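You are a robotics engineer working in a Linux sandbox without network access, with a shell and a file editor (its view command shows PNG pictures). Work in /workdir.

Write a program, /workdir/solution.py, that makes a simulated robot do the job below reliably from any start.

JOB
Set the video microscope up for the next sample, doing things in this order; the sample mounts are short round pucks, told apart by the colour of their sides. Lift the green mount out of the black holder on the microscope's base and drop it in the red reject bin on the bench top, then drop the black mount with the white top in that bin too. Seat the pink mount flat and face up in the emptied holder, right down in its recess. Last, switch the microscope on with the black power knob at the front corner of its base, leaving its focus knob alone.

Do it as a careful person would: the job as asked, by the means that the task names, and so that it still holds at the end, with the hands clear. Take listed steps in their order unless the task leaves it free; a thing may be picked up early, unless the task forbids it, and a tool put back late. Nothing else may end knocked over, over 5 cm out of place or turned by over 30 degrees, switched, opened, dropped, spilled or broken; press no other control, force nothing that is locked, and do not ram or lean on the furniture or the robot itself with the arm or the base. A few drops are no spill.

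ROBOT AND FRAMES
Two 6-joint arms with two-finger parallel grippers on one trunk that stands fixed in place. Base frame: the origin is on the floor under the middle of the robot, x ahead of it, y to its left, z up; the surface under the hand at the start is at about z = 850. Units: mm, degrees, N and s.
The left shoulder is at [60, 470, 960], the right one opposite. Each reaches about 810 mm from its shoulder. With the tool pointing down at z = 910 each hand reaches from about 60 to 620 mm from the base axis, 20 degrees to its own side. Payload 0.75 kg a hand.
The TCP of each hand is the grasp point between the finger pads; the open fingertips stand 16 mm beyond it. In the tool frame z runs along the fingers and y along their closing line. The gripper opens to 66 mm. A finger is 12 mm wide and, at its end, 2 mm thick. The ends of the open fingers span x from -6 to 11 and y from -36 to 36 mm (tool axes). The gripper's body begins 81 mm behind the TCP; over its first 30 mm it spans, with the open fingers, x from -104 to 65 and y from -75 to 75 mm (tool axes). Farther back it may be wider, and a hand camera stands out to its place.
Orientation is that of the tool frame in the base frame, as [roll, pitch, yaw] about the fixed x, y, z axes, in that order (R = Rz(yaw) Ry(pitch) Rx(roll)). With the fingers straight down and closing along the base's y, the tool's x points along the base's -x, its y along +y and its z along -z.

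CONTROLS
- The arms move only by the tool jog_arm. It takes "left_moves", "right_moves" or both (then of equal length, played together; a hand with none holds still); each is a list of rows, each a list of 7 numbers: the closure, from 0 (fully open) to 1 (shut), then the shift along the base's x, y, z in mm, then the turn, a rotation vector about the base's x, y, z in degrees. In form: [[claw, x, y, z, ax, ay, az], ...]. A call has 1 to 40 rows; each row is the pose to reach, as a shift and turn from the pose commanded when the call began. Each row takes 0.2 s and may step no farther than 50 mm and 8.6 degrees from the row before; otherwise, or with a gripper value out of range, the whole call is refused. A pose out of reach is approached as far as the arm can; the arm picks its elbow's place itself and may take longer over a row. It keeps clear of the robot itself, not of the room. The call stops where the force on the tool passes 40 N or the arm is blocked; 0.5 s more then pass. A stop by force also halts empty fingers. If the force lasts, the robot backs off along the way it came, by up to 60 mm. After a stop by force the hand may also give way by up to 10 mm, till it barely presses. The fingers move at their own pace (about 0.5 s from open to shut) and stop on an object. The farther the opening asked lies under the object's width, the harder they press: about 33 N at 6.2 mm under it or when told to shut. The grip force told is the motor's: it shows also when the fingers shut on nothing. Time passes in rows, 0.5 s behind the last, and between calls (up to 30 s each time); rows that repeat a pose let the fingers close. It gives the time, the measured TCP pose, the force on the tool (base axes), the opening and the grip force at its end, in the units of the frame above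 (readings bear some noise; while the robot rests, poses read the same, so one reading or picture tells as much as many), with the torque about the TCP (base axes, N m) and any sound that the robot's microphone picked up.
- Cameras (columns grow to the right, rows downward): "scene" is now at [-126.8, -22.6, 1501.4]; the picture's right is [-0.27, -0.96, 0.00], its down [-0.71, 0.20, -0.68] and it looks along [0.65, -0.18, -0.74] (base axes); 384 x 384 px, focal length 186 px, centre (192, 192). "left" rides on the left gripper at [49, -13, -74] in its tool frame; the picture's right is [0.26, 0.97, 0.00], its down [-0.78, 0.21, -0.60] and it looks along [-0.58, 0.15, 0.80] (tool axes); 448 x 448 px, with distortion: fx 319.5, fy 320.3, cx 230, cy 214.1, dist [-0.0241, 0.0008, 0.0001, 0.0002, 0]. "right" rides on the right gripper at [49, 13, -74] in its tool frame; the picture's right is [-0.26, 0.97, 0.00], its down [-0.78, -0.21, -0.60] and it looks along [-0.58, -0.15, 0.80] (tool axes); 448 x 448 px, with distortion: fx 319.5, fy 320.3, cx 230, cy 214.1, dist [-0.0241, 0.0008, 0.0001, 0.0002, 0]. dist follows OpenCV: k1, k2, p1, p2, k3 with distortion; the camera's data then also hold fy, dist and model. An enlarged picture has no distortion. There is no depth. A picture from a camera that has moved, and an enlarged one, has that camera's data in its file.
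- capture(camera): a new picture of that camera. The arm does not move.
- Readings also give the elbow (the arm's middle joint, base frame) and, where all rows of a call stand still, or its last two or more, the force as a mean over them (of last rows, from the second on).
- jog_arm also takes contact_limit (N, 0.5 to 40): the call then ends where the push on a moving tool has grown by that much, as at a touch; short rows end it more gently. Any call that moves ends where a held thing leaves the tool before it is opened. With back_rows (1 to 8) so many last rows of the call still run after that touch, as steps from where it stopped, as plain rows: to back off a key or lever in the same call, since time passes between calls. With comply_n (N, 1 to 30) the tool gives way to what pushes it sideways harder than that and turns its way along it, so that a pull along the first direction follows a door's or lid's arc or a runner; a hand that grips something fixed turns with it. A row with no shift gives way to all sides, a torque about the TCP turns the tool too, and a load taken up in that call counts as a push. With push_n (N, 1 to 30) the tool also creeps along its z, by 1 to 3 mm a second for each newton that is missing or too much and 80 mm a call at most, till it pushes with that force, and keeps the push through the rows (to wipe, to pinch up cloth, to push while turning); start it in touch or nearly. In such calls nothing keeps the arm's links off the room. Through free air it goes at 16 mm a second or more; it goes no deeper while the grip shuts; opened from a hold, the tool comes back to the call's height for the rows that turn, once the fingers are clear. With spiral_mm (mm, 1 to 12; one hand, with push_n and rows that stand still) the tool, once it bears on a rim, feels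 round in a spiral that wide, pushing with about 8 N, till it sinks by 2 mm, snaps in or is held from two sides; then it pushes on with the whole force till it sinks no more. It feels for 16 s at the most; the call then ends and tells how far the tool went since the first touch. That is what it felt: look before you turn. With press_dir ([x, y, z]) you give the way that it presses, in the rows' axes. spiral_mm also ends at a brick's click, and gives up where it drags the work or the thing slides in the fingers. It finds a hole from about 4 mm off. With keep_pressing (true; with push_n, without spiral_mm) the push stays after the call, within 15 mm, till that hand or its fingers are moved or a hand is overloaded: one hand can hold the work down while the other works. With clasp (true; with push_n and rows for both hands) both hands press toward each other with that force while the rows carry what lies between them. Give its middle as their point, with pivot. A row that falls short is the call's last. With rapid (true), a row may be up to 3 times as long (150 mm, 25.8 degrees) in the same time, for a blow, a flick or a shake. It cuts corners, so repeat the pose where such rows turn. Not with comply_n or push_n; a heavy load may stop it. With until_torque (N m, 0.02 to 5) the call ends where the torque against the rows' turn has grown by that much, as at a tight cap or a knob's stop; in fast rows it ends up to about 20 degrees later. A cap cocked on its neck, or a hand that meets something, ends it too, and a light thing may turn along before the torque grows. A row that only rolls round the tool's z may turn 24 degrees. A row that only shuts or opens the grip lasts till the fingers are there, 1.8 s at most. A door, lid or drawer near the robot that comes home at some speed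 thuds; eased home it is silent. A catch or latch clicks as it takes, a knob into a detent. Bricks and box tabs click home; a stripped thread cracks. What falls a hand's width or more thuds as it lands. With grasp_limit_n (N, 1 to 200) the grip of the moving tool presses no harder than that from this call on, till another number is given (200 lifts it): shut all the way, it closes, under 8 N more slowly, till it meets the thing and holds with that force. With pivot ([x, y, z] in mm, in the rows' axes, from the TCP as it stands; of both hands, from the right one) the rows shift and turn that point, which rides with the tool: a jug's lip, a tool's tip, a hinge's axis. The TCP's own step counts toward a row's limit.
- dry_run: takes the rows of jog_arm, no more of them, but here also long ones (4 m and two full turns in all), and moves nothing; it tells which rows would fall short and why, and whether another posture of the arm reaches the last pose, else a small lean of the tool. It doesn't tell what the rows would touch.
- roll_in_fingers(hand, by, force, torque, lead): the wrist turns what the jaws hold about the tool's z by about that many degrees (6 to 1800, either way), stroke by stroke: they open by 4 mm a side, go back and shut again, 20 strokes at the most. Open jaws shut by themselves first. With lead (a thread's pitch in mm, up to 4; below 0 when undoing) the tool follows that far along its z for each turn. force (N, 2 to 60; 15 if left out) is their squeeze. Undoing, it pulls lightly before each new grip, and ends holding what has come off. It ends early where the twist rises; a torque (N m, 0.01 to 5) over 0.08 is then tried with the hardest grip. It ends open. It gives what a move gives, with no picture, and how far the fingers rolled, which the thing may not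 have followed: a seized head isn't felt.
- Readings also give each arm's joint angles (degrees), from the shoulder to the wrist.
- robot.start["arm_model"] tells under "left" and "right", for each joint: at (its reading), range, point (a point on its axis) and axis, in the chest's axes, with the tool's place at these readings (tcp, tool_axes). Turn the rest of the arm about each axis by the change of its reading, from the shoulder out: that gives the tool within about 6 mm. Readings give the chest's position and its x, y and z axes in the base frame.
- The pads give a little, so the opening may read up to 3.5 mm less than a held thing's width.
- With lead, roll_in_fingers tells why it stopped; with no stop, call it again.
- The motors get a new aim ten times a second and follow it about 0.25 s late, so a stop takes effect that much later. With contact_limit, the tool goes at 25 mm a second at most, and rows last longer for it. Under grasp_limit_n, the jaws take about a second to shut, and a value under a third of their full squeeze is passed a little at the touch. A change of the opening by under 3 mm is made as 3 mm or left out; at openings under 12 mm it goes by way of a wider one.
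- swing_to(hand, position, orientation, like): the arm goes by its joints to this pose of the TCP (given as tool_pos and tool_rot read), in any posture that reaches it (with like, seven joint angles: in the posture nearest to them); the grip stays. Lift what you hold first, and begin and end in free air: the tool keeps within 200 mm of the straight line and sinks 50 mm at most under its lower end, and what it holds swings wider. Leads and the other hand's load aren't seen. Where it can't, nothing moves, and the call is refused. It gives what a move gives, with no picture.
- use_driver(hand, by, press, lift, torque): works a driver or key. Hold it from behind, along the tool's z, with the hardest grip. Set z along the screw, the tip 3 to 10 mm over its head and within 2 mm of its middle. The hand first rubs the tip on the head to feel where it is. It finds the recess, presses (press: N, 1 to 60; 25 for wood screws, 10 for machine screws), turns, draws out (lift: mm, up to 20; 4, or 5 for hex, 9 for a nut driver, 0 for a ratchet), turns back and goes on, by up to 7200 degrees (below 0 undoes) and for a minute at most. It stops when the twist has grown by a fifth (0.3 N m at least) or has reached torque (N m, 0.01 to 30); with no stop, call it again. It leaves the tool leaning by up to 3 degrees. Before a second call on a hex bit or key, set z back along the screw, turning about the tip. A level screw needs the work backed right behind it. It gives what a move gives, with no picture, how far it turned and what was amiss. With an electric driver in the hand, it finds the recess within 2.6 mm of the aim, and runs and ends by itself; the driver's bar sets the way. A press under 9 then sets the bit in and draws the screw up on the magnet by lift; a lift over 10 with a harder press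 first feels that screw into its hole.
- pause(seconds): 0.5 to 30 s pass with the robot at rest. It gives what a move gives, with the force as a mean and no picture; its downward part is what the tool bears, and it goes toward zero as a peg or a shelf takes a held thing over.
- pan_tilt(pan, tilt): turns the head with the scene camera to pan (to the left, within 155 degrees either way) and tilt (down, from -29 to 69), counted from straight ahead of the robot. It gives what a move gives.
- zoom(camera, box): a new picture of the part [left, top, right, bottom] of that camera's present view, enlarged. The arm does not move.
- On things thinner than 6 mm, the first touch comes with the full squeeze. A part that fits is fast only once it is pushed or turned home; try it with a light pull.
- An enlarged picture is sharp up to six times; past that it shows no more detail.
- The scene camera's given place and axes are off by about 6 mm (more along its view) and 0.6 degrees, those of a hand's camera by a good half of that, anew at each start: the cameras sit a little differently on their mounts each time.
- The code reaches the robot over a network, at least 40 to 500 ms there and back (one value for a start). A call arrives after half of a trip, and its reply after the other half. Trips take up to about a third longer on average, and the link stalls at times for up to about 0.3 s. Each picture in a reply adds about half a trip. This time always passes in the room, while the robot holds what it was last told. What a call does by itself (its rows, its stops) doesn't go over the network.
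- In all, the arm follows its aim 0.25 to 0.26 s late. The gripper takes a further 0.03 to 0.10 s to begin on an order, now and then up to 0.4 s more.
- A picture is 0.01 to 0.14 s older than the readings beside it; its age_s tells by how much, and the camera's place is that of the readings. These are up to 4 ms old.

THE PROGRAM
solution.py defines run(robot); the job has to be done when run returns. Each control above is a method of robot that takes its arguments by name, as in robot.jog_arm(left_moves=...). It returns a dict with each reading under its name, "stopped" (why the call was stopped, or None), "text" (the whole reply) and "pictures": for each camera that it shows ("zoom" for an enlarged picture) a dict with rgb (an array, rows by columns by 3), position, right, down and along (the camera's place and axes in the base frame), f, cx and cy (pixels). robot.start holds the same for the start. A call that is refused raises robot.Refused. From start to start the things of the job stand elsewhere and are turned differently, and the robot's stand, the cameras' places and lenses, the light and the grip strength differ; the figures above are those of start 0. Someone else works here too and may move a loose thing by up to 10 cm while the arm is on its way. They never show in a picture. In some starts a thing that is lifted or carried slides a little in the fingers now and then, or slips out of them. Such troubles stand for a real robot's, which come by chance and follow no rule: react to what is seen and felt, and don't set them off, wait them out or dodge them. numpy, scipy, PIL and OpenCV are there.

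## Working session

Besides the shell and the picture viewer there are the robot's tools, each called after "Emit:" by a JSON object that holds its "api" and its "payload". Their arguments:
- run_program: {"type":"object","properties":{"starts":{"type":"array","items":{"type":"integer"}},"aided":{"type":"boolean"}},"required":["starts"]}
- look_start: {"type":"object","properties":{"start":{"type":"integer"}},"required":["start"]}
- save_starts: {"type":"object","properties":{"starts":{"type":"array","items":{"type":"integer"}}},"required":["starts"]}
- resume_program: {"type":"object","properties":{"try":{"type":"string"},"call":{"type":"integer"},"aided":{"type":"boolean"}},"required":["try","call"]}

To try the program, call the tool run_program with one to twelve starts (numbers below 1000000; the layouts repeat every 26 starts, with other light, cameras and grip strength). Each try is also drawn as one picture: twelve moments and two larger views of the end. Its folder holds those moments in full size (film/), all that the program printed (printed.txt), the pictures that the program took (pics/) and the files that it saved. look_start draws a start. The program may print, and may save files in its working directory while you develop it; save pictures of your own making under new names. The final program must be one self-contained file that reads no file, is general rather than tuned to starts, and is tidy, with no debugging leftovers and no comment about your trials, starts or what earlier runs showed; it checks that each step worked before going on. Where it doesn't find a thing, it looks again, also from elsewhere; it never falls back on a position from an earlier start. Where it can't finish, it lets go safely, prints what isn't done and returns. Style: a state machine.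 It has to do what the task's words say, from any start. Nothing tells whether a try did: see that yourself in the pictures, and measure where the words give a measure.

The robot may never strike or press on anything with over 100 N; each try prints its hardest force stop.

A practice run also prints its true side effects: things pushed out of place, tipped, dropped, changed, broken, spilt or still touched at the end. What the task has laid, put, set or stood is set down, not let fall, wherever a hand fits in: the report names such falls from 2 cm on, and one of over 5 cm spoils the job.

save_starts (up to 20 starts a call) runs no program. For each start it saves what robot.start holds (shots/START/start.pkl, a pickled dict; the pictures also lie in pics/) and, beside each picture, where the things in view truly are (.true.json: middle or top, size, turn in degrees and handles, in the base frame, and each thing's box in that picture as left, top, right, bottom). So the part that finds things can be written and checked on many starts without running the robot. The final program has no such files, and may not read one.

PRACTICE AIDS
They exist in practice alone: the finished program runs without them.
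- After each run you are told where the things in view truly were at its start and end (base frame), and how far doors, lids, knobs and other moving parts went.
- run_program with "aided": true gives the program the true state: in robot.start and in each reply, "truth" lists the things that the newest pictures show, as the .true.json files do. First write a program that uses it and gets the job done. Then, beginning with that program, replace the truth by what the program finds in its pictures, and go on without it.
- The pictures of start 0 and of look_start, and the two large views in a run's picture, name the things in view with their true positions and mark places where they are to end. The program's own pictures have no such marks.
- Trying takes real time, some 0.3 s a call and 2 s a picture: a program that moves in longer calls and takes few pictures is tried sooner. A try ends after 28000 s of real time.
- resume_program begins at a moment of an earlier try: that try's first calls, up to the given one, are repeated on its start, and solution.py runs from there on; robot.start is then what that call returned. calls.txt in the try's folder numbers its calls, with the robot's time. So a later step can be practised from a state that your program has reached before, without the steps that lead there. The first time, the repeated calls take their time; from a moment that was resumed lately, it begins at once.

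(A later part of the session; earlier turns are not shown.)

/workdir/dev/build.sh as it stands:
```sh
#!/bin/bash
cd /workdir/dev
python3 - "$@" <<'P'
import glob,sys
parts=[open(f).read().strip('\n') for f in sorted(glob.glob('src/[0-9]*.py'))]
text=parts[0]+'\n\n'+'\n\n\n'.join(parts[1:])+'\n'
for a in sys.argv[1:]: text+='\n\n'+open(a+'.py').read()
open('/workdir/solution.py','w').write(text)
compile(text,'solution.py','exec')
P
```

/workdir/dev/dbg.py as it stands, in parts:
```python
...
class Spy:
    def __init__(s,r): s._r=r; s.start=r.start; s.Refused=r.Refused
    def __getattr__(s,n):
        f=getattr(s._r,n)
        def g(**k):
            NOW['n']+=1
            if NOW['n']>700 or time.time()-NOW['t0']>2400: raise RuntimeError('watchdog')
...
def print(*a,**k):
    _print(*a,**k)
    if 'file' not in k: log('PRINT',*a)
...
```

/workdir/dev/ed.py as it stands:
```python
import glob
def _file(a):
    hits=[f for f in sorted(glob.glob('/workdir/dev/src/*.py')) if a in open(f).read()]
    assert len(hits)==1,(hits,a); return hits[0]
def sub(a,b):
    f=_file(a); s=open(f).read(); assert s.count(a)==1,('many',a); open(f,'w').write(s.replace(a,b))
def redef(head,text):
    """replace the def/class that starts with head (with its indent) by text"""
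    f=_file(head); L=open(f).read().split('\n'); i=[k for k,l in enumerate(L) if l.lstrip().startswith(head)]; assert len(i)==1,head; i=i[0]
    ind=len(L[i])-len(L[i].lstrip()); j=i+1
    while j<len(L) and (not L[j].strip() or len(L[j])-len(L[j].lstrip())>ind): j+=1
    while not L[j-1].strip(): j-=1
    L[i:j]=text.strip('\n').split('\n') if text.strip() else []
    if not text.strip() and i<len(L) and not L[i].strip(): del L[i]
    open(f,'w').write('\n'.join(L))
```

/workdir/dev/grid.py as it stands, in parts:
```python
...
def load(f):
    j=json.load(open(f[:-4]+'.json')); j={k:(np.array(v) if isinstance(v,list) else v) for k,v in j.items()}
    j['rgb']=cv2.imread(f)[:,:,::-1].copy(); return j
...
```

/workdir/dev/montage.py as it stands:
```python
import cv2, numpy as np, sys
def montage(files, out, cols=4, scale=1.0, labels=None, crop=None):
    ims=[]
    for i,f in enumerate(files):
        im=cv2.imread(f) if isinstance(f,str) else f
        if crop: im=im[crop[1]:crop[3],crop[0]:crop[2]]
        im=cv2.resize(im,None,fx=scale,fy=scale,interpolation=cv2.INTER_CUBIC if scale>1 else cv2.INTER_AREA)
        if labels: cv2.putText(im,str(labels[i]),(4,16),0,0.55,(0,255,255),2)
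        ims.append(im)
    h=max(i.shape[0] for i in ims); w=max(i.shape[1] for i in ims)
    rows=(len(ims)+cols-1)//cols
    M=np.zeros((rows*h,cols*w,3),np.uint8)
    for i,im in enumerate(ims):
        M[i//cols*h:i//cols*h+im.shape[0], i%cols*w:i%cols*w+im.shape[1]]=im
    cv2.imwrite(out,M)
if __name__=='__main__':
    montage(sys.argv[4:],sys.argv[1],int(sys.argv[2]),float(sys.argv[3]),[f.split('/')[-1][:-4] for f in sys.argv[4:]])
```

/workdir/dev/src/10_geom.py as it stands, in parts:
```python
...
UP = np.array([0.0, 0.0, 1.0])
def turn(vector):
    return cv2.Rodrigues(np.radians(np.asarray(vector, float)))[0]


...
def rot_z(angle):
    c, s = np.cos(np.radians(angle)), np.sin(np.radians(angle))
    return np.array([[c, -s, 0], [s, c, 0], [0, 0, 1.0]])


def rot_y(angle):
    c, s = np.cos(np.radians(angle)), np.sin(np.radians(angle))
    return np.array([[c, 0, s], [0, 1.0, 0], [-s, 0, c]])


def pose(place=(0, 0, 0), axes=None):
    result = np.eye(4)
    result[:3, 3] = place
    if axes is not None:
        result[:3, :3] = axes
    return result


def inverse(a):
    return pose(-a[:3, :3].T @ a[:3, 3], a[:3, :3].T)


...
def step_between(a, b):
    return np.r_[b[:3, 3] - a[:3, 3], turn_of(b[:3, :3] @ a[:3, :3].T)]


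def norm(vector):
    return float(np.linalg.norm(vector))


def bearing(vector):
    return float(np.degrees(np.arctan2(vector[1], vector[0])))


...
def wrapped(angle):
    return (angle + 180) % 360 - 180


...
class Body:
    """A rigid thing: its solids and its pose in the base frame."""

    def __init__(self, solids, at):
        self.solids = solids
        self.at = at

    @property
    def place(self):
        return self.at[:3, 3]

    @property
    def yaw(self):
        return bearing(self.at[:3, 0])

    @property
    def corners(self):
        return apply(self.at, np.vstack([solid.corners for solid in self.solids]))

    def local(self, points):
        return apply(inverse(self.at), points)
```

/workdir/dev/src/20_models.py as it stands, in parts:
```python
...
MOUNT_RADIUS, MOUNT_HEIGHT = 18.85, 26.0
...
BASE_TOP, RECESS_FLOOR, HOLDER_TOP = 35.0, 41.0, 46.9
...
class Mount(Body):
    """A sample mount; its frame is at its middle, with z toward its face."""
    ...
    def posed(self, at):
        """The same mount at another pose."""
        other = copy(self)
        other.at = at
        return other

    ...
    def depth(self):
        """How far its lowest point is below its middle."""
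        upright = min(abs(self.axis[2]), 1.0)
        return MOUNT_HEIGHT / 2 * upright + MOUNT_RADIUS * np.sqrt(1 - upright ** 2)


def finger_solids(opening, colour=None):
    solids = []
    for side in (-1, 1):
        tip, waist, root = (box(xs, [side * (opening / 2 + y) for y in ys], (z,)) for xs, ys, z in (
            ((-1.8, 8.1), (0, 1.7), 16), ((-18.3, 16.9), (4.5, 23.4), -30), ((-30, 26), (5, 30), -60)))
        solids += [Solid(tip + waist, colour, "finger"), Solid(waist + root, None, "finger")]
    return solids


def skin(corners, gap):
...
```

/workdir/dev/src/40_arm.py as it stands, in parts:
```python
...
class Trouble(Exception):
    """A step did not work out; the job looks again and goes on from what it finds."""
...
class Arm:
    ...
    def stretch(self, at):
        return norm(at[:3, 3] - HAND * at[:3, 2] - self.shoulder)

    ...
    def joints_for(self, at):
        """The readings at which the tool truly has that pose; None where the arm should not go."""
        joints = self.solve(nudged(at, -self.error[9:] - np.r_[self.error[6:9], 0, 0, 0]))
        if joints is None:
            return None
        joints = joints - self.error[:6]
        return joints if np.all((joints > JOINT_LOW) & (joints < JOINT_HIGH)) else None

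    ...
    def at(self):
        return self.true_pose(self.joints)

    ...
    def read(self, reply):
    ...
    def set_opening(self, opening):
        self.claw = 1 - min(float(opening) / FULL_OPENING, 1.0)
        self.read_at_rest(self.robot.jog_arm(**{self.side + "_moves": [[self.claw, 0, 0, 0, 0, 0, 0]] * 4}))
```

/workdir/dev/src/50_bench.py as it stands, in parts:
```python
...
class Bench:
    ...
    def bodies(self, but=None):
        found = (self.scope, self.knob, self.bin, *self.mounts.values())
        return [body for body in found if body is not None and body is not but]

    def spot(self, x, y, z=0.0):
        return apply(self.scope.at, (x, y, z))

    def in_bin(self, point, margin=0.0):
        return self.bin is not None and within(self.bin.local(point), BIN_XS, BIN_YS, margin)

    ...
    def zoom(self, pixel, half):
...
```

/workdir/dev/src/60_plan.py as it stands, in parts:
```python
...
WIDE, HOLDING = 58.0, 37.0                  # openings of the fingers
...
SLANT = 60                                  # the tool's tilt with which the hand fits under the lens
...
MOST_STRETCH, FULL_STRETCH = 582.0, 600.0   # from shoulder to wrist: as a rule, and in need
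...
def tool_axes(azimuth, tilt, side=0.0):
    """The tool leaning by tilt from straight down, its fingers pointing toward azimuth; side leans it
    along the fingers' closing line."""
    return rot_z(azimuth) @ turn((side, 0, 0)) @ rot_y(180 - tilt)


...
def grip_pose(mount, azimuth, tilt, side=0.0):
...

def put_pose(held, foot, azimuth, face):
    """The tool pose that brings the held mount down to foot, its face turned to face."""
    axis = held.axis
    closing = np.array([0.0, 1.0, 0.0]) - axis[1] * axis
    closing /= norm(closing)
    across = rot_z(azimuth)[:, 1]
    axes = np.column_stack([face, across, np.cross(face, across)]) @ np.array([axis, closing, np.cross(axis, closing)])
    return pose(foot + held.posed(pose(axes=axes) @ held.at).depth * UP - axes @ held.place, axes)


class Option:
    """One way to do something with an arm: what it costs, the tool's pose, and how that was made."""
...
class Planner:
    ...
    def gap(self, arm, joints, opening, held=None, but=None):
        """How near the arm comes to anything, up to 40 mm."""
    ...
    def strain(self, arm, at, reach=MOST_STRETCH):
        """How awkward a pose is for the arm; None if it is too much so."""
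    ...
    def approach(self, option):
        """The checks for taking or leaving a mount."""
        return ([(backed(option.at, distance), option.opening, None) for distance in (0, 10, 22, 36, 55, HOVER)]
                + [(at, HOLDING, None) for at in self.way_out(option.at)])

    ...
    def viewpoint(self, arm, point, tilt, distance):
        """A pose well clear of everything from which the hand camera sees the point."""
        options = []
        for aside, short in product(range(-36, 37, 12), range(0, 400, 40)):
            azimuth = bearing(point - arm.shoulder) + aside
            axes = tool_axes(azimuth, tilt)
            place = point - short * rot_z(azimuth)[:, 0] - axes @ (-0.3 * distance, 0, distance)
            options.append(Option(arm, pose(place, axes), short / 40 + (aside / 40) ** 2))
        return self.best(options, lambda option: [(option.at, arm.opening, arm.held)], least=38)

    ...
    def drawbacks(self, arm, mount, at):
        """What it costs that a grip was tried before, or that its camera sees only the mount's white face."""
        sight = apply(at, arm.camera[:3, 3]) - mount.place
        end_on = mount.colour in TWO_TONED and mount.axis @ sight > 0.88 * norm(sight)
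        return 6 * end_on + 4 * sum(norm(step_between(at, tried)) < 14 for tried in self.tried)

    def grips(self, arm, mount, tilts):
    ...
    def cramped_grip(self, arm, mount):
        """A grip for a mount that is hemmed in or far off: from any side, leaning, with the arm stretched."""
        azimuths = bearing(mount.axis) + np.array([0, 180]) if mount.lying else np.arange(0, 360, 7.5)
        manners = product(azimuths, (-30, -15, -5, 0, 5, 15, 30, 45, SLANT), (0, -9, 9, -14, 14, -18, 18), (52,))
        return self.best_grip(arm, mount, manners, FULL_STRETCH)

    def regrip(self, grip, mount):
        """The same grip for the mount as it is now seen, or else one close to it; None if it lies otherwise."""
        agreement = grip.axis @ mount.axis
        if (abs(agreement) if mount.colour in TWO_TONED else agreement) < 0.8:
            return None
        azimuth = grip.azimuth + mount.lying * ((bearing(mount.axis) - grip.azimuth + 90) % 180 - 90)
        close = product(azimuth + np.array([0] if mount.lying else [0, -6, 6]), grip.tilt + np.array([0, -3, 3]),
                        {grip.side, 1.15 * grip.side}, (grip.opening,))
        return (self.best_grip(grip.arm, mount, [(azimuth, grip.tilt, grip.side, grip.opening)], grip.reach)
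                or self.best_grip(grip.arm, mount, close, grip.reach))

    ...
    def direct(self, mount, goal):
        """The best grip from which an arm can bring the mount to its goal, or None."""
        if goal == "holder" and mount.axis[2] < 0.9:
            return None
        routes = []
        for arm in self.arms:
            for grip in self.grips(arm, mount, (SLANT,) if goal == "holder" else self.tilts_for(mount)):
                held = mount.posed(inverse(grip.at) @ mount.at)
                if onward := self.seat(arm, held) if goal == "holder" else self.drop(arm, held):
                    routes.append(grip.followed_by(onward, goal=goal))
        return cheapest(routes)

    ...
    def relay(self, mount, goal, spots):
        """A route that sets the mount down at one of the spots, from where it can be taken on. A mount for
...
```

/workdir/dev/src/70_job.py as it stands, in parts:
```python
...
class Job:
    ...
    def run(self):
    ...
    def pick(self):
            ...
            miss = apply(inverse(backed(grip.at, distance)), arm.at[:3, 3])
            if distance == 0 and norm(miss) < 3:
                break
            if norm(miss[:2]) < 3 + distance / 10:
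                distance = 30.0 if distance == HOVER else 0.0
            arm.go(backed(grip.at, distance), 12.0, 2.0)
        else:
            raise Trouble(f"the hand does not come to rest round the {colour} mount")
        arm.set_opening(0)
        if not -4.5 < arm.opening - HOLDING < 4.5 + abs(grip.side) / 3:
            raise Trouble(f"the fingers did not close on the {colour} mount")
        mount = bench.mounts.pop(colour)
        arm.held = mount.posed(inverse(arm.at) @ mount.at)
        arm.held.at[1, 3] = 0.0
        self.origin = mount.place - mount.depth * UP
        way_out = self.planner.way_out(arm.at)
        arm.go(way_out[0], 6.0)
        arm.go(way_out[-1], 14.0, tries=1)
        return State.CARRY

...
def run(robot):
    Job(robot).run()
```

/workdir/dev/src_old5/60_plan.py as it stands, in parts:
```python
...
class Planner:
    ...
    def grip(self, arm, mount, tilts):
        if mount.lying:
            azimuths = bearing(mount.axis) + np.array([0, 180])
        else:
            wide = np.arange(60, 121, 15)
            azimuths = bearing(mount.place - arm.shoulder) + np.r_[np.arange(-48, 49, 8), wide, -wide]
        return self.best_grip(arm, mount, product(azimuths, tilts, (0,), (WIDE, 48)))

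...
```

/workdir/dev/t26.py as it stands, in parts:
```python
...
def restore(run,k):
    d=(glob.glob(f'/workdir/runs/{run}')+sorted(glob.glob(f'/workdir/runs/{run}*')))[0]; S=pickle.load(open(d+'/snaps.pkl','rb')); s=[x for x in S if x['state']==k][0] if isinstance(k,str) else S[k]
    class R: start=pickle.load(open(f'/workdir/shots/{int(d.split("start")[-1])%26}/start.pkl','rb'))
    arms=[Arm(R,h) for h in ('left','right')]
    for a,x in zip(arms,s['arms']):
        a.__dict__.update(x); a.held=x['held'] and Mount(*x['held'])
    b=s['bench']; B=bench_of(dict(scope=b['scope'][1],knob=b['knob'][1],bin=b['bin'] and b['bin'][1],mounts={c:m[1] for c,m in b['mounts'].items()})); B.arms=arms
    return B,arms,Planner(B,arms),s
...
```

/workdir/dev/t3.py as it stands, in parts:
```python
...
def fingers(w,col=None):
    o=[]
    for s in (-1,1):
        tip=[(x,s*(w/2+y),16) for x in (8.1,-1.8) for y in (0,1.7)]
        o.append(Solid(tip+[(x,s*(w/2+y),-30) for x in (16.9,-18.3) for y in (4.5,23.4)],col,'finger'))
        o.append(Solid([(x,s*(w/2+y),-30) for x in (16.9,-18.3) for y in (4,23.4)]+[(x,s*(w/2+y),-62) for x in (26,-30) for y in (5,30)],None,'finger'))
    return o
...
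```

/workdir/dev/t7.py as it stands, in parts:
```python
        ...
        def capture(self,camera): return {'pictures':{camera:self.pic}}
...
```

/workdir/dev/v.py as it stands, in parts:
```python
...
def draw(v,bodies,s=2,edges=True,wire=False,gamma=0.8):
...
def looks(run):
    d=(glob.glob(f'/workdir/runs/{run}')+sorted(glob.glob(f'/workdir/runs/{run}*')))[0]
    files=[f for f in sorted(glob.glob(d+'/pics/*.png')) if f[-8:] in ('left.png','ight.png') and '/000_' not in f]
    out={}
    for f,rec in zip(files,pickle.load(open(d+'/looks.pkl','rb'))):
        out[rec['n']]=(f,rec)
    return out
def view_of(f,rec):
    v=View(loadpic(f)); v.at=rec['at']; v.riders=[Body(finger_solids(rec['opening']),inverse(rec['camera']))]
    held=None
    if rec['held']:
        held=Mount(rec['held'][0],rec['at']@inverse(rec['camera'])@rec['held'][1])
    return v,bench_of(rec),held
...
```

```bash
cd /workdir/dev; python3 - <<'P'
exec(open('v.py').read())
for s in (315,309,305):
    L=pickle.load(open(f'../runs/029_start{s}/looks.pkl','rb')); seen=set()
    for r in L:
        for t in r['truth'] or []:
            if 'mount' in t['name']:
                k=(t['name'],tuple(np.round(np.array(t['centre'])/3).astype(int)*3))
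                if k not in seen: seen.add(k); print(s,r['n'],t['name'],t['centre'])
P
```

```text
315 14 rough mount [590.0, 280.0, 904.0]
315 14 rough mount [368.0, 106.0, 863.0]
315 14 polished mount [308.0, -28.0, 863.0]
315 14 polished mount [380.0, 450.0, 863.0]
315 69 rough mount [118.0, 132.0, 64.0]
309 14 rough mount [590.0, 280.0, 904.0]
309 14 rough mount [360.0, 105.0, 863.0]
309 14 polished mount [368.0, -45.0, 863.0]
309 14 polished mount [380.0, 450.0, 863.0]
309 72 rough mount [176.0, 316.0, 19.0]
305 14 rough mount [690.0, 180.0, 904.0]
305 14 rough mount [424.0, -4.0, 863.0]
305 14 polished mount [551.0, -64.0, 863.0]
305 14 polished mount [480.0, 350.0, 863.0]
```

View /workdir/runs/029_start315/film.png

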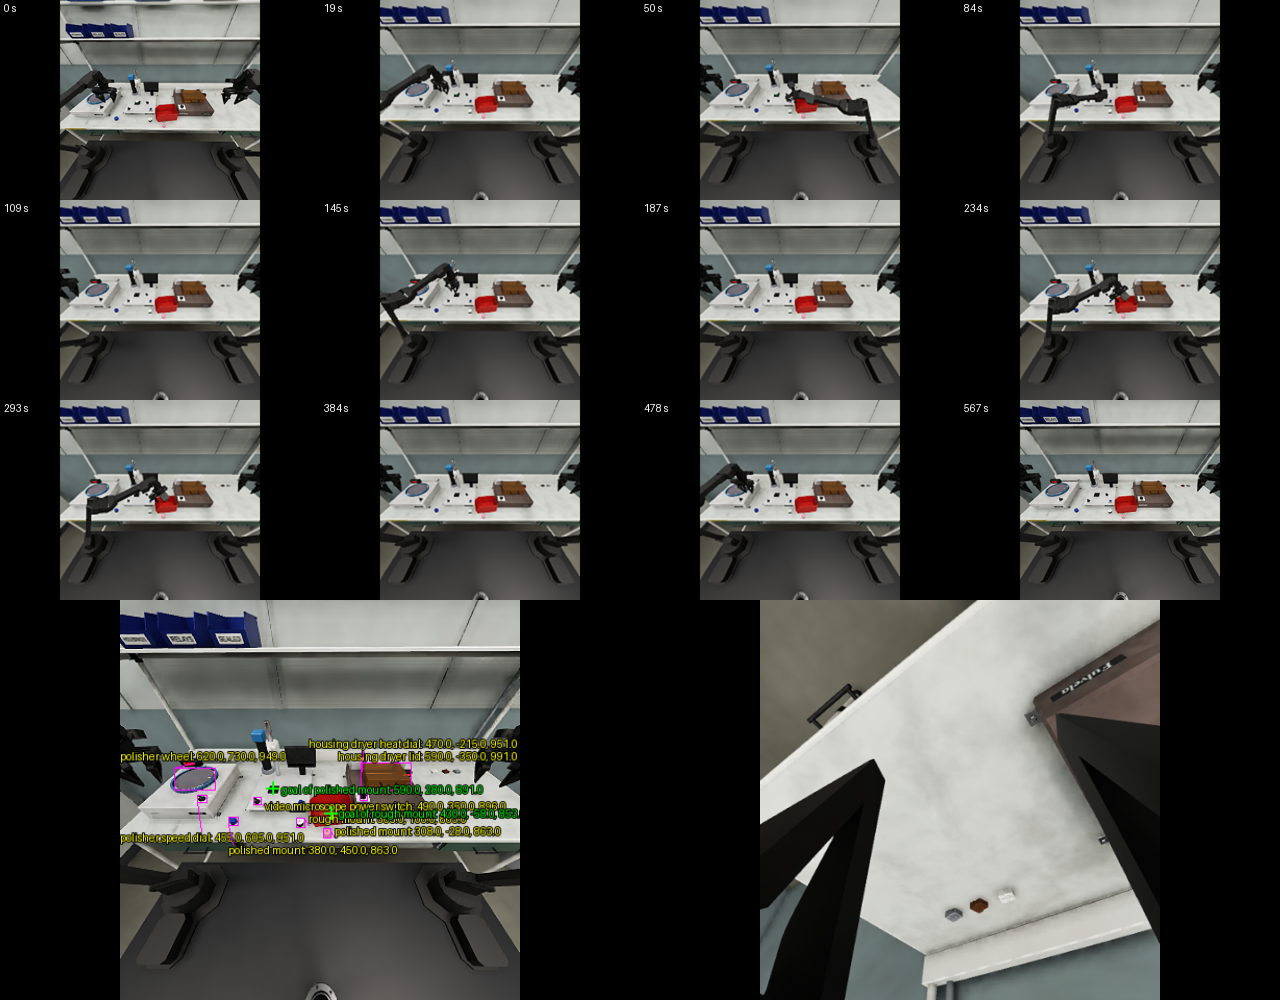

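```bash
cd /workdir/dev; rm -rf ../runs/029_start311/pics; sed -n 20,160p src/10_geom.py | grep -n "^def \|^class " | tr '\n' ' '; python3 - <<'P'
exec(open('v.py').read())
L=looks('029_start2012'); ims=[]
for n in (199,207,212):
    v,B,h=view_of(*L[n]); ims.append(draw(v,B.bodies(),0.85))
print([(t['name'],t['centre']) for t in L[212][1]['truth'] if 'mount' in t['name']], B.scope.local(B.mounts['black'].place), B.scope.local(B.mounts['blue'].place))
fs=sorted(glob.glob('../runs/029_start305/pics/*zoom.png'))
ims.append(cv2.resize(cv2.imread(fs[-1]),(381,381)))
montage(ims,'m.png',4,labels=[199,207,212,305])
P
cat t44.py | head -50
```

```text
4:def turn_of(matrix): 8:def rot_z(angle): 13:def rot_y(angle): 18:def pose(place=(0, 0, 0), axes=None): 26:def inverse(a): 30:def apply(a, points): 34:def shifted(a, shift): 38:def nudged(a, step): 43:def step_between(a, b): 47:def norm(vector): 51:def bearing(vector): 55:def angle_between(a, b): 59:def wrapped(angle): 63:def within(point, xs, ys, margin=0.0): 67:def spread(*sigmas): 71:class Solid: 102:def box(xs, ys, zs): 106:def chamfered(xs, ys, zs, cut): 111:def cylinder(radius, zs, x=0.0, y=0.0, sides=36): 116:class Body: [('rough mount', [690.0, -131.0, 866.0]), ('rough mount', [510.0, 241.0, 869.0]), ('polished mount', [501.0, 11.0, 863.0]), ('polished mount', [480.0, 350.0, 863.0])] [-179.6   61.4   18.9] [-209.8  158.2   13.1]
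exec(open('/workdir/dev/t26.py').read().split("if __name__")[0])
import multiprocessing as mp
def job(a):
    run,seed=a; rng=np.random.default_rng(seed)
    d=glob.glob(f'/workdir/runs/{run}')[0]; S=pickle.load(open(d+'/snaps.pkl','rb')); k=[i for i,s in enumerate(S) if s['state']=='PLAN' and s['job']['step']==2][0]
    B,arms,P,s=restore(run,k); B.mounts.pop('pink')
    while True:
        p=B.spot(rng.uniform(-290,-30),rng.uniform(-330,130)); lv=B.levels(p)
        m=Mount('pink',pose(p,rot_z(rng.uniform(0,360))@rot_y(rng.choice([90,90,180])))); m.at=pose((*p[:2],lv[0]+m.depth),m.at[:3,:3])
        if all(so.distance(b.local(m.corners)).min()>-0.5 for b in B.bodies() for so in b.solids) and not B.in_bin(p,20): break
    out='%s %s %s:'%(run[-7:],B.scope.local(m.place).round(),'L%.0f'%bearing(m.axis) if m.lying else 'D'); t=time.time()
    for _ in range(6):
        B.mounts['pink']=m
        spots=[B.spot(x,y) for y in (-100,-40,-160,20,-220,80,-280) for x in (-250,-200)]
        spots=[q for q in spots if not B.in_bin(q,55) and all(norm((o.place-q)[:2])>70 for o in B.mounts.values())]
        r=P.direct(m,'holder') or P.relay(m,'holder',spots)
        if r is None: out+=' FAIL'; break
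        out+=' %s%d/%.0f'%(r.arm.side[0],r.tilt,r.cost)
        if r.goal=='holder': break
        m=r.there; out+='>'+('L%.0f'%bearing(m.axis) if m.lying else 'U' if m.axis[2]>0 else 'D')
    else: out+=' LOOP'
    return out+' %.0fs'%(time.time()-t)
runs=[d.split('/')[-1] for d in sorted(glob.glob('/workdir/runs/019_*')+glob.glob('/workdir/runs/020_start63'))]
with mp.get_context('fork').Pool() as P:
    for o in P.imap(job,[(r,i*7+j+int(sys.argv[1])) for i,r in enumerate(runs) for j in range(2)]): print(o,flush=True)
```

View /workdir/dev/m.png

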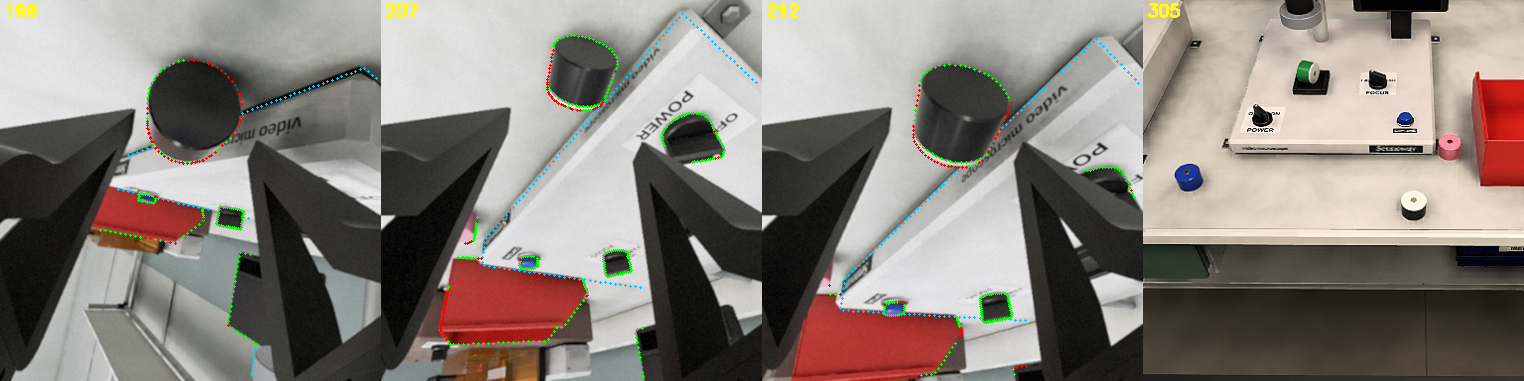

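```bash
cd /workdir/dev; cat t26.py | head -30; ls ../runs | grep -E "^019|^020" | tr '\n' ' '; cat > t63.py <<'P'
exec(open('/workdir/dev/t26.py').read().split("if __name__")[0])
import multiprocessing as mp
def job(run):
    d=glob.glob(f'/workdir/runs/{run}')[0]; S=pickle.load(open(d+'/snaps.pkl','rb')); k=[i for i,s in enumerate(S) if s['state']=='PLAN'][0]
    B,arms,P,s=restore(run,k); out='%s %s:'%(run[-7:],B.scope.place[:2].round()); t=time.time()
    for a in arms: a.housing=a.camera
    spots=[B.spot(x,y) for y in (-100,-40,-160,20,-220,80,-280) for x in (-250,-200)]
    spots=[q for q in spots if not B.in_bin(q,55) and all(norm((o.place-q)[:2])>70 for o in B.mounts.values())]
    for yaw in range(0,180,20):
        m=Mount('green',pose(B.spot(0,0,RECESS_FLOOR+MOUNT_RADIUS),rot_z(yaw)@rot_y(90))); B.mounts['green']=m
        r=P.direct(m,'bin') or P.relay(m,'bin',spots)
        out+=' %d:'%yaw+('--' if r is None else '%s%d/%.0f'%(r.arm.side[0],r.tilt,r.cost))
    return out+' %.0fs'%(time.time()-t)
runs=[d.split('/')[-1] for d in sorted(glob.glob('/workdir/runs/019_*'))][:6]
with mp.get_context('fork').Pool() as P:
    for o in P.imap(job,runs): print(o,flush=True)
P
timeout 500 python3 t63.py
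```

```text
# planner tests on the state of real runs (snaps)
exec(open('/workdir/dev/v.py').read())
import time
def restore(run,k):
    d=(glob.glob(f'/workdir/runs/{run}')+sorted(glob.glob(f'/workdir/runs/{run}*')))[0]; S=pickle.load(open(d+'/snaps.pkl','rb')); s=[x for x in S if x['state']==k][0] if isinstance(k,str) else S[k]
    class R: start=pickle.load(open(f'/workdir/shots/{int(d.split("start")[-1])%26}/start.pkl','rb'))
    arms=[Arm(R,h) for h in ('left','right')]
    for a,x in zip(arms,s['arms']):
        a.__dict__.update(x); a.held=x['held'] and Mount(*x['held'])
    b=s['bench']; B=bench_of(dict(scope=b['scope'][1],knob=b['knob'][1],bin=b['bin'] and b['bin'][1],mounts={c:m[1] for c,m in b['mounts'].items()})); B.arms=arms
    return B,arms,Planner(B,arms),s
if __name__=='__main__':
  for d in sorted(glob.glob('/workdir/runs/01[23]_*')):
    run=d.split('/')[-1]; B,arms,P,s=restore(run,'CHECK_BIN'); un=B.bin_floor(12); N=len(un); out=run
    for _ in range(3):
        t=time.time(); o=cheapest(P.bin_viewpoint(a,un) for a in arms)
        un=un[~o.arm.posed_view(o.arm.first_view,o.at).visible(un,[B.bin],3.)]; out+=' | %s c%.0f left %d%% %.1fs'%(o.arm.side[0],o.cost,100*len(un)/N,time.time()-t)
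        if len(un)<12: break
    o=cheapest(P.knob_turn(a) for a in arms)
    print(out,'| knob',o and '%s c%.1f gap%.0f tilt%.0f'%(o.arm.side[0],o.cost,o.gap,angle_between(o.at[:3,2],-UP)),o and [o.arm.joints_for(o.poses[k])[3:].round() for k in (0,-1)])
019_start26 019_start27 019_start28 019_start30 019_start32 019_start35 019_start38 019_start39 019_start41 019_start42 019_start43 019_start44 020_start52 020_start55 020_start58 020_start63 start26 [587. -12.]: 0:r65/13 20:r60/13 40:-- 60:-- 80:r65/12 100:l60/30 120:l55/26 140:-- 160:l55/26 16s
start27 [584. -24.]: 0:r65/13 20:r60/14 40:-- 60:r60/15 80:r65/13 100:l60/27 120:l55/25 140:-- 160:l55/24 15s
start28 [574. 282.]: 0:l65/22 20:l60/18 40:l65/18 60:l60/28 80:l60/35 100:l60/23 120:l60/23 140:l55/28 160:-- 7s
start30 [577. -27.]: 0:r65/13 20:r60/14 40:-- 60:r60/15 80:r65/13 100:l60/28 120:l55/26 140:-- 160:l60/25 15s
start32 [594. 174.]: 0:l60/22 20:l60/21 40:l65/24 60:-- 80:l60/30 100:l60/26 120:l60/27 140:-- 160:-- 4s
start35 [595. -25.]: 0:r65/12 20:r60/14 40:-- 60:r60/14 80:r65/13 100:l60/28 120:l55/25 140:-- 160:l55/24 13s
```

```bash
cd /workdir/dev; python3 - <<'P'
from ed import *
sub('''        manners = product(azimuths, (-30, -15, -5, 0, 5, 15, 30, 45, SLANT), (0, -9, 9, -14, 14, -18, 18), (52,))
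''','''        tilts = (-30, -15, -5, 0, 5, 15, 30, 45, SLANT)
        manners = list(product(azimuths, tilts, (0, -9, 9, -14, 14, -18, 18), (52,)))
        if mount.lying:
            manners += product(np.add.outer(azimuths, (-22, -12, 12, 22)).ravel(), tilts, (0,), (WIDE,))
''')
sub('''        """What it costs that a grip was tried before, or that its camera sees only the mount's white face."""
''','''        """What it costs that a grip is askew, was tried before, or lets the camera see only a white face."""
''')
sub('''        return 6 * end_on + 4 * sum(norm(step_between(at, tried)) < 14 for tried in self.tried)
''','''        repeats = sum(norm(step_between(at, tried)) < 14 for tried in self.tried)
        return abs(mount.askew(at)) / 3 + 4 * repeats + 6 * end_on
''')
sub('''        return MOUNT_HEIGHT / 2 * upright + MOUNT_RADIUS * np.sqrt(1 - upright ** 2)
''','''        return MOUNT_HEIGHT / 2 * upright + MOUNT_RADIUS * np.sqrt(1 - upright ** 2)

    def askew(self, at):
        """By how much the fingers of a tool at that pose turn a lying mount as they close on it."""
        return self.lying * ((bearing(at[:3, 1]) - bearing(self.axis)) % 180 - 90)

    def gripped(self, at):
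        """The mount in the frame of a tool that has closed on it at that pose."""
        held = self.posed(inverse(at) @ pose(self.place, rot_z(self.askew(at)) @ self.at[:3, :3]))
        held.at[1, 3] = 0.0
        return held
''')
sub('''        arm.held = mount.posed(inverse(arm.at) @ mount.at)
        arm.held.at[1, 3] = 0.0
        self.origin = mount.place - mount.depth * UP
''','''        arm.held, self.origin = mount.gripped(arm.at), mount.place - mount.depth * UP
''')
sub('''                held = mount.posed(inverse(grip.at) @ mount.at)
                if onward :=''','''                held = mount.gripped(grip.at)
                if onward :=''')
sub('''                held = mount.posed(inverse(grip.at) @ mount.at)
                if put :=''','''                held = mount.gripped(grip.at)
                if put :=''')
sub("((bearing(mount.axis) - grip.azimuth + 90) % 180 - 90)","((bearing(mount.axis) - bearing(grip.axis) + 90) % 180 - 90)")
sub("-4.5 < arm.opening - HOLDING < 4.5 + abs(grip.side) / 3:","-4.5 < arm.opening - HOLDING < 4.5 + max(abs(grip.side), abs(mount.askew(arm.at))) / 3:")
sub('''        arm.set_opening(0)
        if not -4.5''','''        arm.set_opening(0)
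        mount = bench.mounts[colour]
        if not -4.5''')
sub('''        mount = bench.mounts.pop(colour)
        arm.held, self.origin = mount.gripped(arm.at), mount.place - mount.depth * UP
''','''        arm.held, self.origin = mount.gripped(arm.at), mount.place - mount.depth * UP
        del bench.mounts[colour]
''')
P
timeout 500 python3 t63.py; ./build.sh dbg; sed -n 50,62p ../runs/029_start305/calls.txt; sed -n '/def pick/,/def carry/p' src/70_job.py
```

```text
start26 [587. -12.]: 0:r65/13 20:r60/13 40:r60/27 60:r60/23 80:r65/12 100:r60/26 120:l55/26 140:l60/33 160:l55/26 26s
start27 [584. -24.]: 0:r65/13 20:r60/14 40:r60/26 60:r60/15 80:r65/13 100:r60/26 120:l55/25 140:l60/25 160:l55/24 21s
start28 [574. 282.]: 0:l65/22 20:l60/18 40:l65/18 60:l60/26 80:l60/33 100:l60/23 120:l60/23 140:l55/28 160:l60/40 9s
start30 [577. -27.]: 0:r65/13 20:r60/14 40:r60/28 60:r60/15 80:r65/13 100:r60/27 120:l55/26 140:l60/26 160:l60/25 23s
start32 [594. 174.]: 0:l60/22 20:l60/21 40:l65/24 60:l60/29 80:l60/26 100:l60/26 120:l60/27 140:l60/33 160:l60/27 14s
start35 [595. -25.]: 0:r65/12 20:r60/14 40:r60/27 60:r60/14 80:r65/13 100:r60/26 120:l55/25 140:l60/25 160:l55/24 20s
50 86.6 s jog_arm
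51 91.3 s jog_arm
52 92.9 s jog_arm
53 94.5 s jog_arm
54 99.4 s jog_arm
55 100.5 s pause
56 102.8 s jog_arm
57 103.9 s pause
58 105.4 s jog_arm
59 110.5 s jog_arm
60 110.6 s zoom
61 110.9 s zoom
62 111.1 s zoom
    def pick(self):
        arm, grip, colour, bench = self.route.arm, self.route, self.colour, self.bench
        self.planner.tried.append(grip.at)
        self.park(but=arm)
        arm.set_opening(grip.opening)
        self.travel(arm, backed(grip.at, HOVER))
        if self.goal == "holder" and bench.in_holder(grip.at[:3, 3]) and bench.is_seated(bench.look(arm), colour):
            return self.step_done()
        distance = HOVER
        for _ in range(8):
            if not bench.look_for(arm, colour, around=distance == HOVER):
                if distance == 0:       # the hand may shade it; the fingers will tell
                    break
                del bench.mounts[colour]
                raise Trouble(f"the {colour} mount is no longer there")
            fresh = self.planner.regrip(grip, bench.mounts[colour])
            if fresh is None or norm(step_between(fresh.at, grip.at)) > 25:
                arm.go(backed(arm.at, HOVER - distance), 20.0, tries=1)
                return State.PLAN
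            grip = fresh
            miss = apply(inverse(backed(grip.at, distance)), arm.at[:3, 3])
            if distance == 0 and norm(miss) < 3:
                break
            if norm(miss[:2]) < 3 + distance / 10:
                distance = 30.0 if distance == HOVER else 0.0
            arm.go(backed(grip.at, distance), 12.0, 2.0)
        else:
            raise Trouble(f"the hand does not come to rest round the {colour} mount")
        arm.set_opening(0)
        mount = bench.mounts[colour]
        if not -4.5 < arm.opening - HOLDING < 4.5 + max(abs(grip.side), abs(mount.askew(arm.at))) / 3:
            raise Trouble(f"the fingers did not close on the {colour} mount")
        arm.held, self.origin = mount.gripped(arm.at), mount.place - mount.depth * UP
        del bench.mounts[colour]
        way_out = self.planner.way_out(arm.at)
        arm.go(way_out[0], 6.0)
        arm.go(way_out[-1], 14.0, tries=1)
        return State.CARRY

    def carry(self):
```

```bash
cd /workdir/dev; python3 - <<'P'
s=open('/workdir/dev/dbg.py').read()
s=s.replace("    def __init__(s,r): s._r=r; s.start=r.start; s.Refused=r.Refused\n","""    def __init__(s,r):
        s._r=r; s.start=dict(r.start); s.Refused=r.Refused; pics=s.start['pictures']=dict(s.start.get('pictures') or {})
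        for side in ('left','right'):
            if side not in pics: pics[side]=r.capture(camera=side)['pictures'][side]
""")
open('/workdir/dev/dbg.py','w').write(s)
P
./build.sh dbg; grep -n watchdog ../solution.py
```

```text
2039:            if NOW['n']>700 or time.time()-NOW['t0']>2400: raise RuntimeError('watchdog')
```

Emit:
{"api": "resume_program", "payload": {"try": "029_start305", "call": 59, "aided": true}}

```text
start 305: the program ran to its end; ended at 215 s after 86 calls; force stops 0; side effects: none; picture: runs/030_start305/film.png
truly, at the start (base frame, mm): rough mount middle [690.0, 180.0, 904.0], turned 0.0 degrees; micrograph bench reject bin top [570.0, -180.0, 853.0], turned 90.0 degrees; rough mount middle [424.0, -4.0, 863.0], turned -49.0 degrees; polished mount middle [551.0, -64.0, 863.0], turned 96.0 degrees; video microscope stage top [690.0, 180.0, 891.0], turned -90.0 degrees; video microscope power switch middle [590.0, 250.0, 896.0], turned to 0.0 degrees (shut 0.0, open 90.0); polished mount middle [480.0, 350.0, 863.0], turned 0.0 degrees; reject bin middle [580.0, -180.0, 900.0], turned 90.0 degrees; video microscope capture button middle [590.0, 10.0, 892.0], slid to -0.0 (shut 0.0, open 5.0); housing dryer heat dial middle [570.0, -315.0, 951.0], turned to 0.0 degrees (shut 0.0, open 120.0); polisher speed dial middle [555.0, 505.0, 951.0], turned to 0.0 degrees (shut 0.0, open 120.0)
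truly, at the end (base frame, mm): rough mount middle [695.0, 185.0, 910.0], turned 161.0 degrees; rough mount middle [424.0, -4.0, 863.0], turned -49.0 degrees; polished mount middle [551.0, -64.0, 863.0], turned 96.0 degrees; video microscope stage top [690.0, 180.0, 891.0], turned -90.0 degrees; video microscope power switch middle [590.0, 250.0, 896.0], turned to 0.0 degrees (shut 0.0, open 90.0); polisher speed dial middle [555.0, 505.0, 951.0], turned to 0.0 degrees (shut 0.0, open 120.0); polished mount middle [480.0, 350.0, 863.0], turned 0.0 degrees; housing dryer heat dial middle [570.0, -315.0, 951.0], turned to 0.0 degrees (shut 0.0, open 120.0)
truly, parts that move: video microscope power switch turns from 0 (shut) to 90 (open) degrees: 0 at the start, 0 to 0 on the way, 0 at the end; video microscope capture button slides from 0 (shut) to 5 (open) mm: -0 at the start, -0 to -0 on the way, -0 at the end; housing dryer heat dial turns from 0 (shut) to 120 (open) degrees: 0 at the start, 0 to 0 on the way, 0 at the end; polisher speed dial turns from 0 (shut) to 120 (open) degrees: 0 at the start, 0 to 0 on the way, 0 at the end; video microscope focus dial turns from 0 (shut) to 120 (open) degrees: 0 at the start, 0 to 0 on the way, 0 at the end; micrograph bench left drawer slides from 0 (shut) to 340 (open) mm: 0 at the start, 0 to 0 on the way, 0 at the end; housing dryer lid turns from 0 (shut) to 85 (open) degrees: -0 at the start, -0 to -0 on the way, -0 at the end; polisher wheel turns from 0 (shut) to 360 (open) degrees: 0 at the start, 0 to 0 on the way, 0 at the end
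PLAN: no arm finds room to take the green mount
PLAN: no arm finds room to take the green mount
PLAN: no arm finds room to take the green mount
PLAN: no arm finds room to take the green mount
PLAN: no arm finds room to take the green mount
PLAN: no arm finds room to take the green mount
PLAN: no arm finds room to take the green mount
PLAN: no arm finds room to take the green mount
Not done: the green mount is not in the reject bin; the black mount is not in the reject bin; the pink mount is not seated in the holder; the microscope is not switched on.
```

```bash
cd /workdir/dev; cat > t64.py <<'P'
exec(open('/workdir/dev/v.py').read())
run='030_start305'; L=looks(run); n=max(L); v,B,h=view_of(*L[n])
class R: start=pickle.load(open(f'/workdir/shots/{305%26}/start.pkl','rb'))
arms=[Arm(R,h) for h in ('left','right')]; B.arms=arms; P=Planner(B,arms)
m=B.mounts['green']; print(B.scope.place,B.scope.local(m.place),bearing(m.axis),m.axis)
a=arms[0]; print('radial',bearing(m.place-a.shoulder),bearing(m.place-arms[1].shoulder))
for a in arms:
  for az in bearing(m.axis)+np.r_[np.arange(-45,46,15),180+np.arange(-45,46,15)]:
    o=''
    for tilt in (45,55,60,65,70):
        at=grip_pose(m,az,tilt); s=P.strain(a,at,FULL_STRETCH)
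        if s is None: o+='  %d:far%.0f'%(tilt,a.stretch(at)); continue
        op=Option(a,at,opening=58); gs=[(P.gap(a,a.joints_for(x),w,None,m) if a.joints_for(x) is not None else -99) for x,w,_ in P.approach(op)]
        o+='  %d:gap%.0f'%(tilt,min(gs))
    if 'gap' in o: print(a.side,'az %.0f skew %.0f'%(wrapped(az),m.askew(at)),o)
P
python3 t64.py
```

```text
[679.9 175.  850. ] [ 3.5  4.7 59.9] -109.05775473105682 [-0.3 -0.9  0. ]
radial -24.970715200001358 46.17772878705256
left az -79 skew 30   45:far622  55:far609  60:far603  65:gap4  70:gap-15
left az -64 skew 45   45:gap-20  55:gap2  60:gap7  65:gap8  70:gap-11
left az 26 skew -45   45:far616  55:far602  60:gap7  65:gap8  70:gap-1
```

```bash
cd /workdir/dev; python3 - <<'P'
from ed import *
sub('''def put_pose(held, foot, azimuth, face):
    """The tool pose that brings the held mount down to foot, its face turned to face."""
    axis = held.axis
    closing = np.array([0.0, 1.0, 0.0]) - axis[1] * axis
    closing /= norm(closing)
    across = rot_z(azimuth)[:, 1]
    axes = np.column_stack([face, across, np.cross(face, across)]) @ np.array([axis, closing, np.cross(axis, closing)])
    return pose(foot + held.posed(pose(axes=axes) @ held.at).depth * UP - axes @ held.place, axes)
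''','''def put_poses(held, foot, azimuth, lean, face):
    """The tool poses that bring the held mount down to foot, its face about that way; with None, on its side."""
    (forward, across, _), axis = rot_z(azimuth).T, held.axis
    if held.by_its_ends:
        choices = [tool_axes(azimuth, 30 + 3 * lean)] if face is None or axis[1] * across @ face > 0.9 else []
    else:
        closing = np.array([0.0, 1.0, 0.0]) - axis[1] * axis
        closing /= norm(closing)
        in_tool = np.array([axis, closing, np.cross(axis, closing)])
        ways = [forward, -forward] if face is None else [w for w in (UP, -UP, forward, -forward) if w @ face > 0.9]
        choices = [turn(lean * across) @ np.column_stack([w, across, np.cross(w, across)]) @ in_tool for w in ways]
    return [pose(foot + held.posed(pose(axes=axes) @ held.at).depth * UP - axes @ held.place, axes) for axes in choices]
''')
sub('''        options = []
        for azimuth, lean, opening in product(azimuths, (0, -4, 4, -8, 8), (WIDE, 48)):
            forward, across, _ = rot_z(azimuth).T
            ways = [forward, -forward] if face is None else [w for w in (UP, -UP, forward, -forward) if w @ face > 0.9]
            options += [Option(arm, put_pose(held, foot, azimuth, turn(lean * across) @ way),
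                               (WIDE - opening) / 5 + abs(lean), azimuth=azimuth, opening=opening) for way in ways]
''','''        options = [Option(arm, at, (WIDE - opening) / 5 + abs(lean), azimuth=azimuth, opening=opening)
                   for azimuth, lean, opening in product(azimuths, (0, -4, 4, -8, 8), (WIDE, 48))
                   for at in put_poses(held, foot, azimuth, lean, face)]
''')
sub('''        if mount.lying:
            manners += product(np.add.outer(azimuths, (-22, -12, 12, 22)).ravel(), tilts, (0,), (WIDE,))
''','''        if mount.lying:     # also askew, or by its flat ends
            turns = np.add.outer((0, 90, 180, 270), (-22, -12, 0, 12, 22)).ravel()
            manners += product(bearing(mount.axis) + turns, tilts, (0,), (WIDE,))
''')
sub("((bearing(at[:3, 1]) - bearing(self.axis)) % 180 - 90)","((bearing(at[:3, 1]) - bearing(self.axis) + 45) % 90 - 45)")
sub('''    @property
    def depth(self):''','''    @property
    def by_its_ends(self):
        """Whether a mount that is posed in the tool frame has its flat ends against the fingers."""
        return abs(self.axis[1]) > 0.7

    @property
    def depth(self):''')
sub('''        mount = bench.mounts[colour]
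        if not -4.5 < arm.opening - HOLDING < 4.5 + max(abs(grip.side), abs(mount.askew(arm.at))) / 3:
            raise Trouble(f"the fingers did not close on the {colour} mount")
        arm.held, self.origin = mount.gripped(arm.at), mount.place - mount.depth * UP
''','''        mount = bench.mounts[colour]
        held, slant = mount.gripped(arm.at), max(abs(grip.side), abs(mount.askew(arm.at)))
        if not -4.5 < arm.opening - (MOUNT_HEIGHT if held.by_its_ends else HOLDING) < 4.5 + slant / 3:
            raise Trouble(f"the fingers did not close on the {colour} mount")
        arm.held, self.origin = held, mount.place - mount.depth * UP
''')
P
cat >> t64.py <<'P'
import time; t=time.time()
spots=[B.spot(x,y) for y in (-100,-40,-160,20,-220,80,-280) for x in (-250,-200)]
spots=[q for q in spots if not B.in_bin(q,55) and all(norm((o.place-q)[:2])>70 for o in B.mounts.values())]
r=P.direct(m,'bin') or P.relay(m,'bin',spots); print(r and (r.arm.side,r.azimuth,r.tilt,r.cost,r.goal),time.time()-t)
P
python3 t64.py | tail -1; timeout 400 python3 t63.py; ./build.sh dbg
```

```text
('left', np.float64(2.942245268943182), 60, np.float64(32.64244375713055), 'bench') 2.7286159992218018
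start26 [587. -12.]: 0:r65/13 20:r60/13 40:l60/20 60:l60/20 80:r65/12 100:r60/15 120:l55/26 140:r60/23 160:l55/26 24s
start27 [584. -24.]: 0:r65/13 20:r60/14 40:l60/21 60:r60/15 80:r65/13 100:r60/15 120:l55/25 140:r60/21 160:l55/24 20s
start28 [574. 282.]: 0:l65/22 20:l60/18 40:l65/18 60:l60/26 80:l60/29 100:l60/23 120:l60/23 140:l55/28 160:l60/27 8s
start30 [577. -27.]: 0:r65/13 20:r60/14 40:l60/21 60:r60/15 80:r65/13 100:r60/15 120:l55/26 140:r60/22 160:l60/25 19s
start32 [594. 174.]: 0:l60/22 20:l60/21 40:l65/24 60:l60/29 80:l60/22 100:l60/26 120:l60/27 140:l60/23 160:l60/23 10s
start35 [595. -25.]: 0:r65/12 20:r60/14 40:l60/21 60:r60/14 80:r65/13 100:r60/16 120:l55/25 140:r60/22 160:l55/24 17s
```

Emit:
{"api": "resume_program", "payload": {"try": "029_start305", "call": 59, "aided": true}}

```text
start 305: the program ran to its end; ended at 596 s after 312 calls; force stops 0; side effects: none; picture: runs/031_start305/film.png
truly, at the start (base frame, mm): rough mount middle [690.0, 180.0, 904.0], turned 0.0 degrees; micrograph bench reject bin top [570.0, -180.0, 853.0], turned 90.0 degrees; rough mount middle [424.0, -4.0, 863.0], turned -49.0 degrees; polished mount middle [551.0, -64.0, 863.0], turned 96.0 degrees; video microscope stage top [690.0, 180.0, 891.0], turned -90.0 degrees; video microscope power switch middle [590.0, 250.0, 896.0], turned to 0.0 degrees (shut 0.0, open 90.0); polished mount middle [480.0, 350.0, 863.0], turned 0.0 degrees; reject bin middle [580.0, -180.0, 900.0], turned 90.0 degrees; video microscope capture button middle [590.0, 10.0, 892.0], slid to -0.0 (shut 0.0, open 5.0); housing dryer heat dial middle [570.0, -315.0, 951.0], turned to 0.0 degrees (shut 0.0, open 120.0); polisher speed dial middle [555.0,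 505.0, 951.0], turned to 0.0 degrees (shut 0.0, open 120.0)
truly, at the end (base frame, mm): rough mount middle [595.0, -179.0, 866.0], turned -78.0 degrees; polished mount middle [688.0, 178.0, 904.0], turned 159.0 degrees; video microscope stage top [690.0, 180.0, 891.0], turned -90.0 degrees; video microscope power switch middle [590.0, 250.0, 896.0], turned to 90.0 degrees (shut 0.0, open 90.0); polisher speed dial middle [555.0, 505.0, 951.0], turned to 0.0 degrees (shut 0.0, open 120.0); housing dryer heat dial middle [570.0, -315.0, 951.0], turned to 0.0 degrees (shut 0.0, open 120.0); polished mount middle [480.0, 350.0, 863.0], turned 0.0 degrees; housing dryer lid middle [690.0, -450.0, 991.0], turned to -0.0 degrees (shut 0.0, open 85.0)
truly, parts that move: video microscope power switch turns from 0 (shut) to 90 (open) degrees: 0 at the start, 0 to 90 on the way, 90 at the end; video microscope capture button slides from 0 (shut) to 5 (open) mm: -0 at the start, -0 to -0 on the way, -0 at the end; housing dryer heat dial turns from 0 (shut) to 120 (open) degrees: 0 at the start, 0 to 0 on the way, 0 at the end; polisher speed dial turns from 0 (shut) to 120 (open) degrees: 0 at the start, 0 to 0 on the way, 0 at the end; housing dryer lid turns from 0 (shut) to 85 (open) degrees: -0 at the start, -0 to -0 on the way, -0 at the end; video microscope focus dial turns from 0 (shut) to 120 (open) degrees: 0 at the start, 0 to 0 on the way, 0 at the end; micrograph bench left drawer slides from 0 (shut) to 340 (open) mm: 0 at the start, 0 to 0 on the way, 0 at the end; polisher wheel turns from 0 (shut) to 360 (open) degrees: 0 at the start, 0 to 0 on the way, 0 at the end
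PICK: the green mount slipped out of the fingers
SET_DOWN: no clear way for the left arm
PICK: the black mount slipped out of the fingers
The job is done.
```

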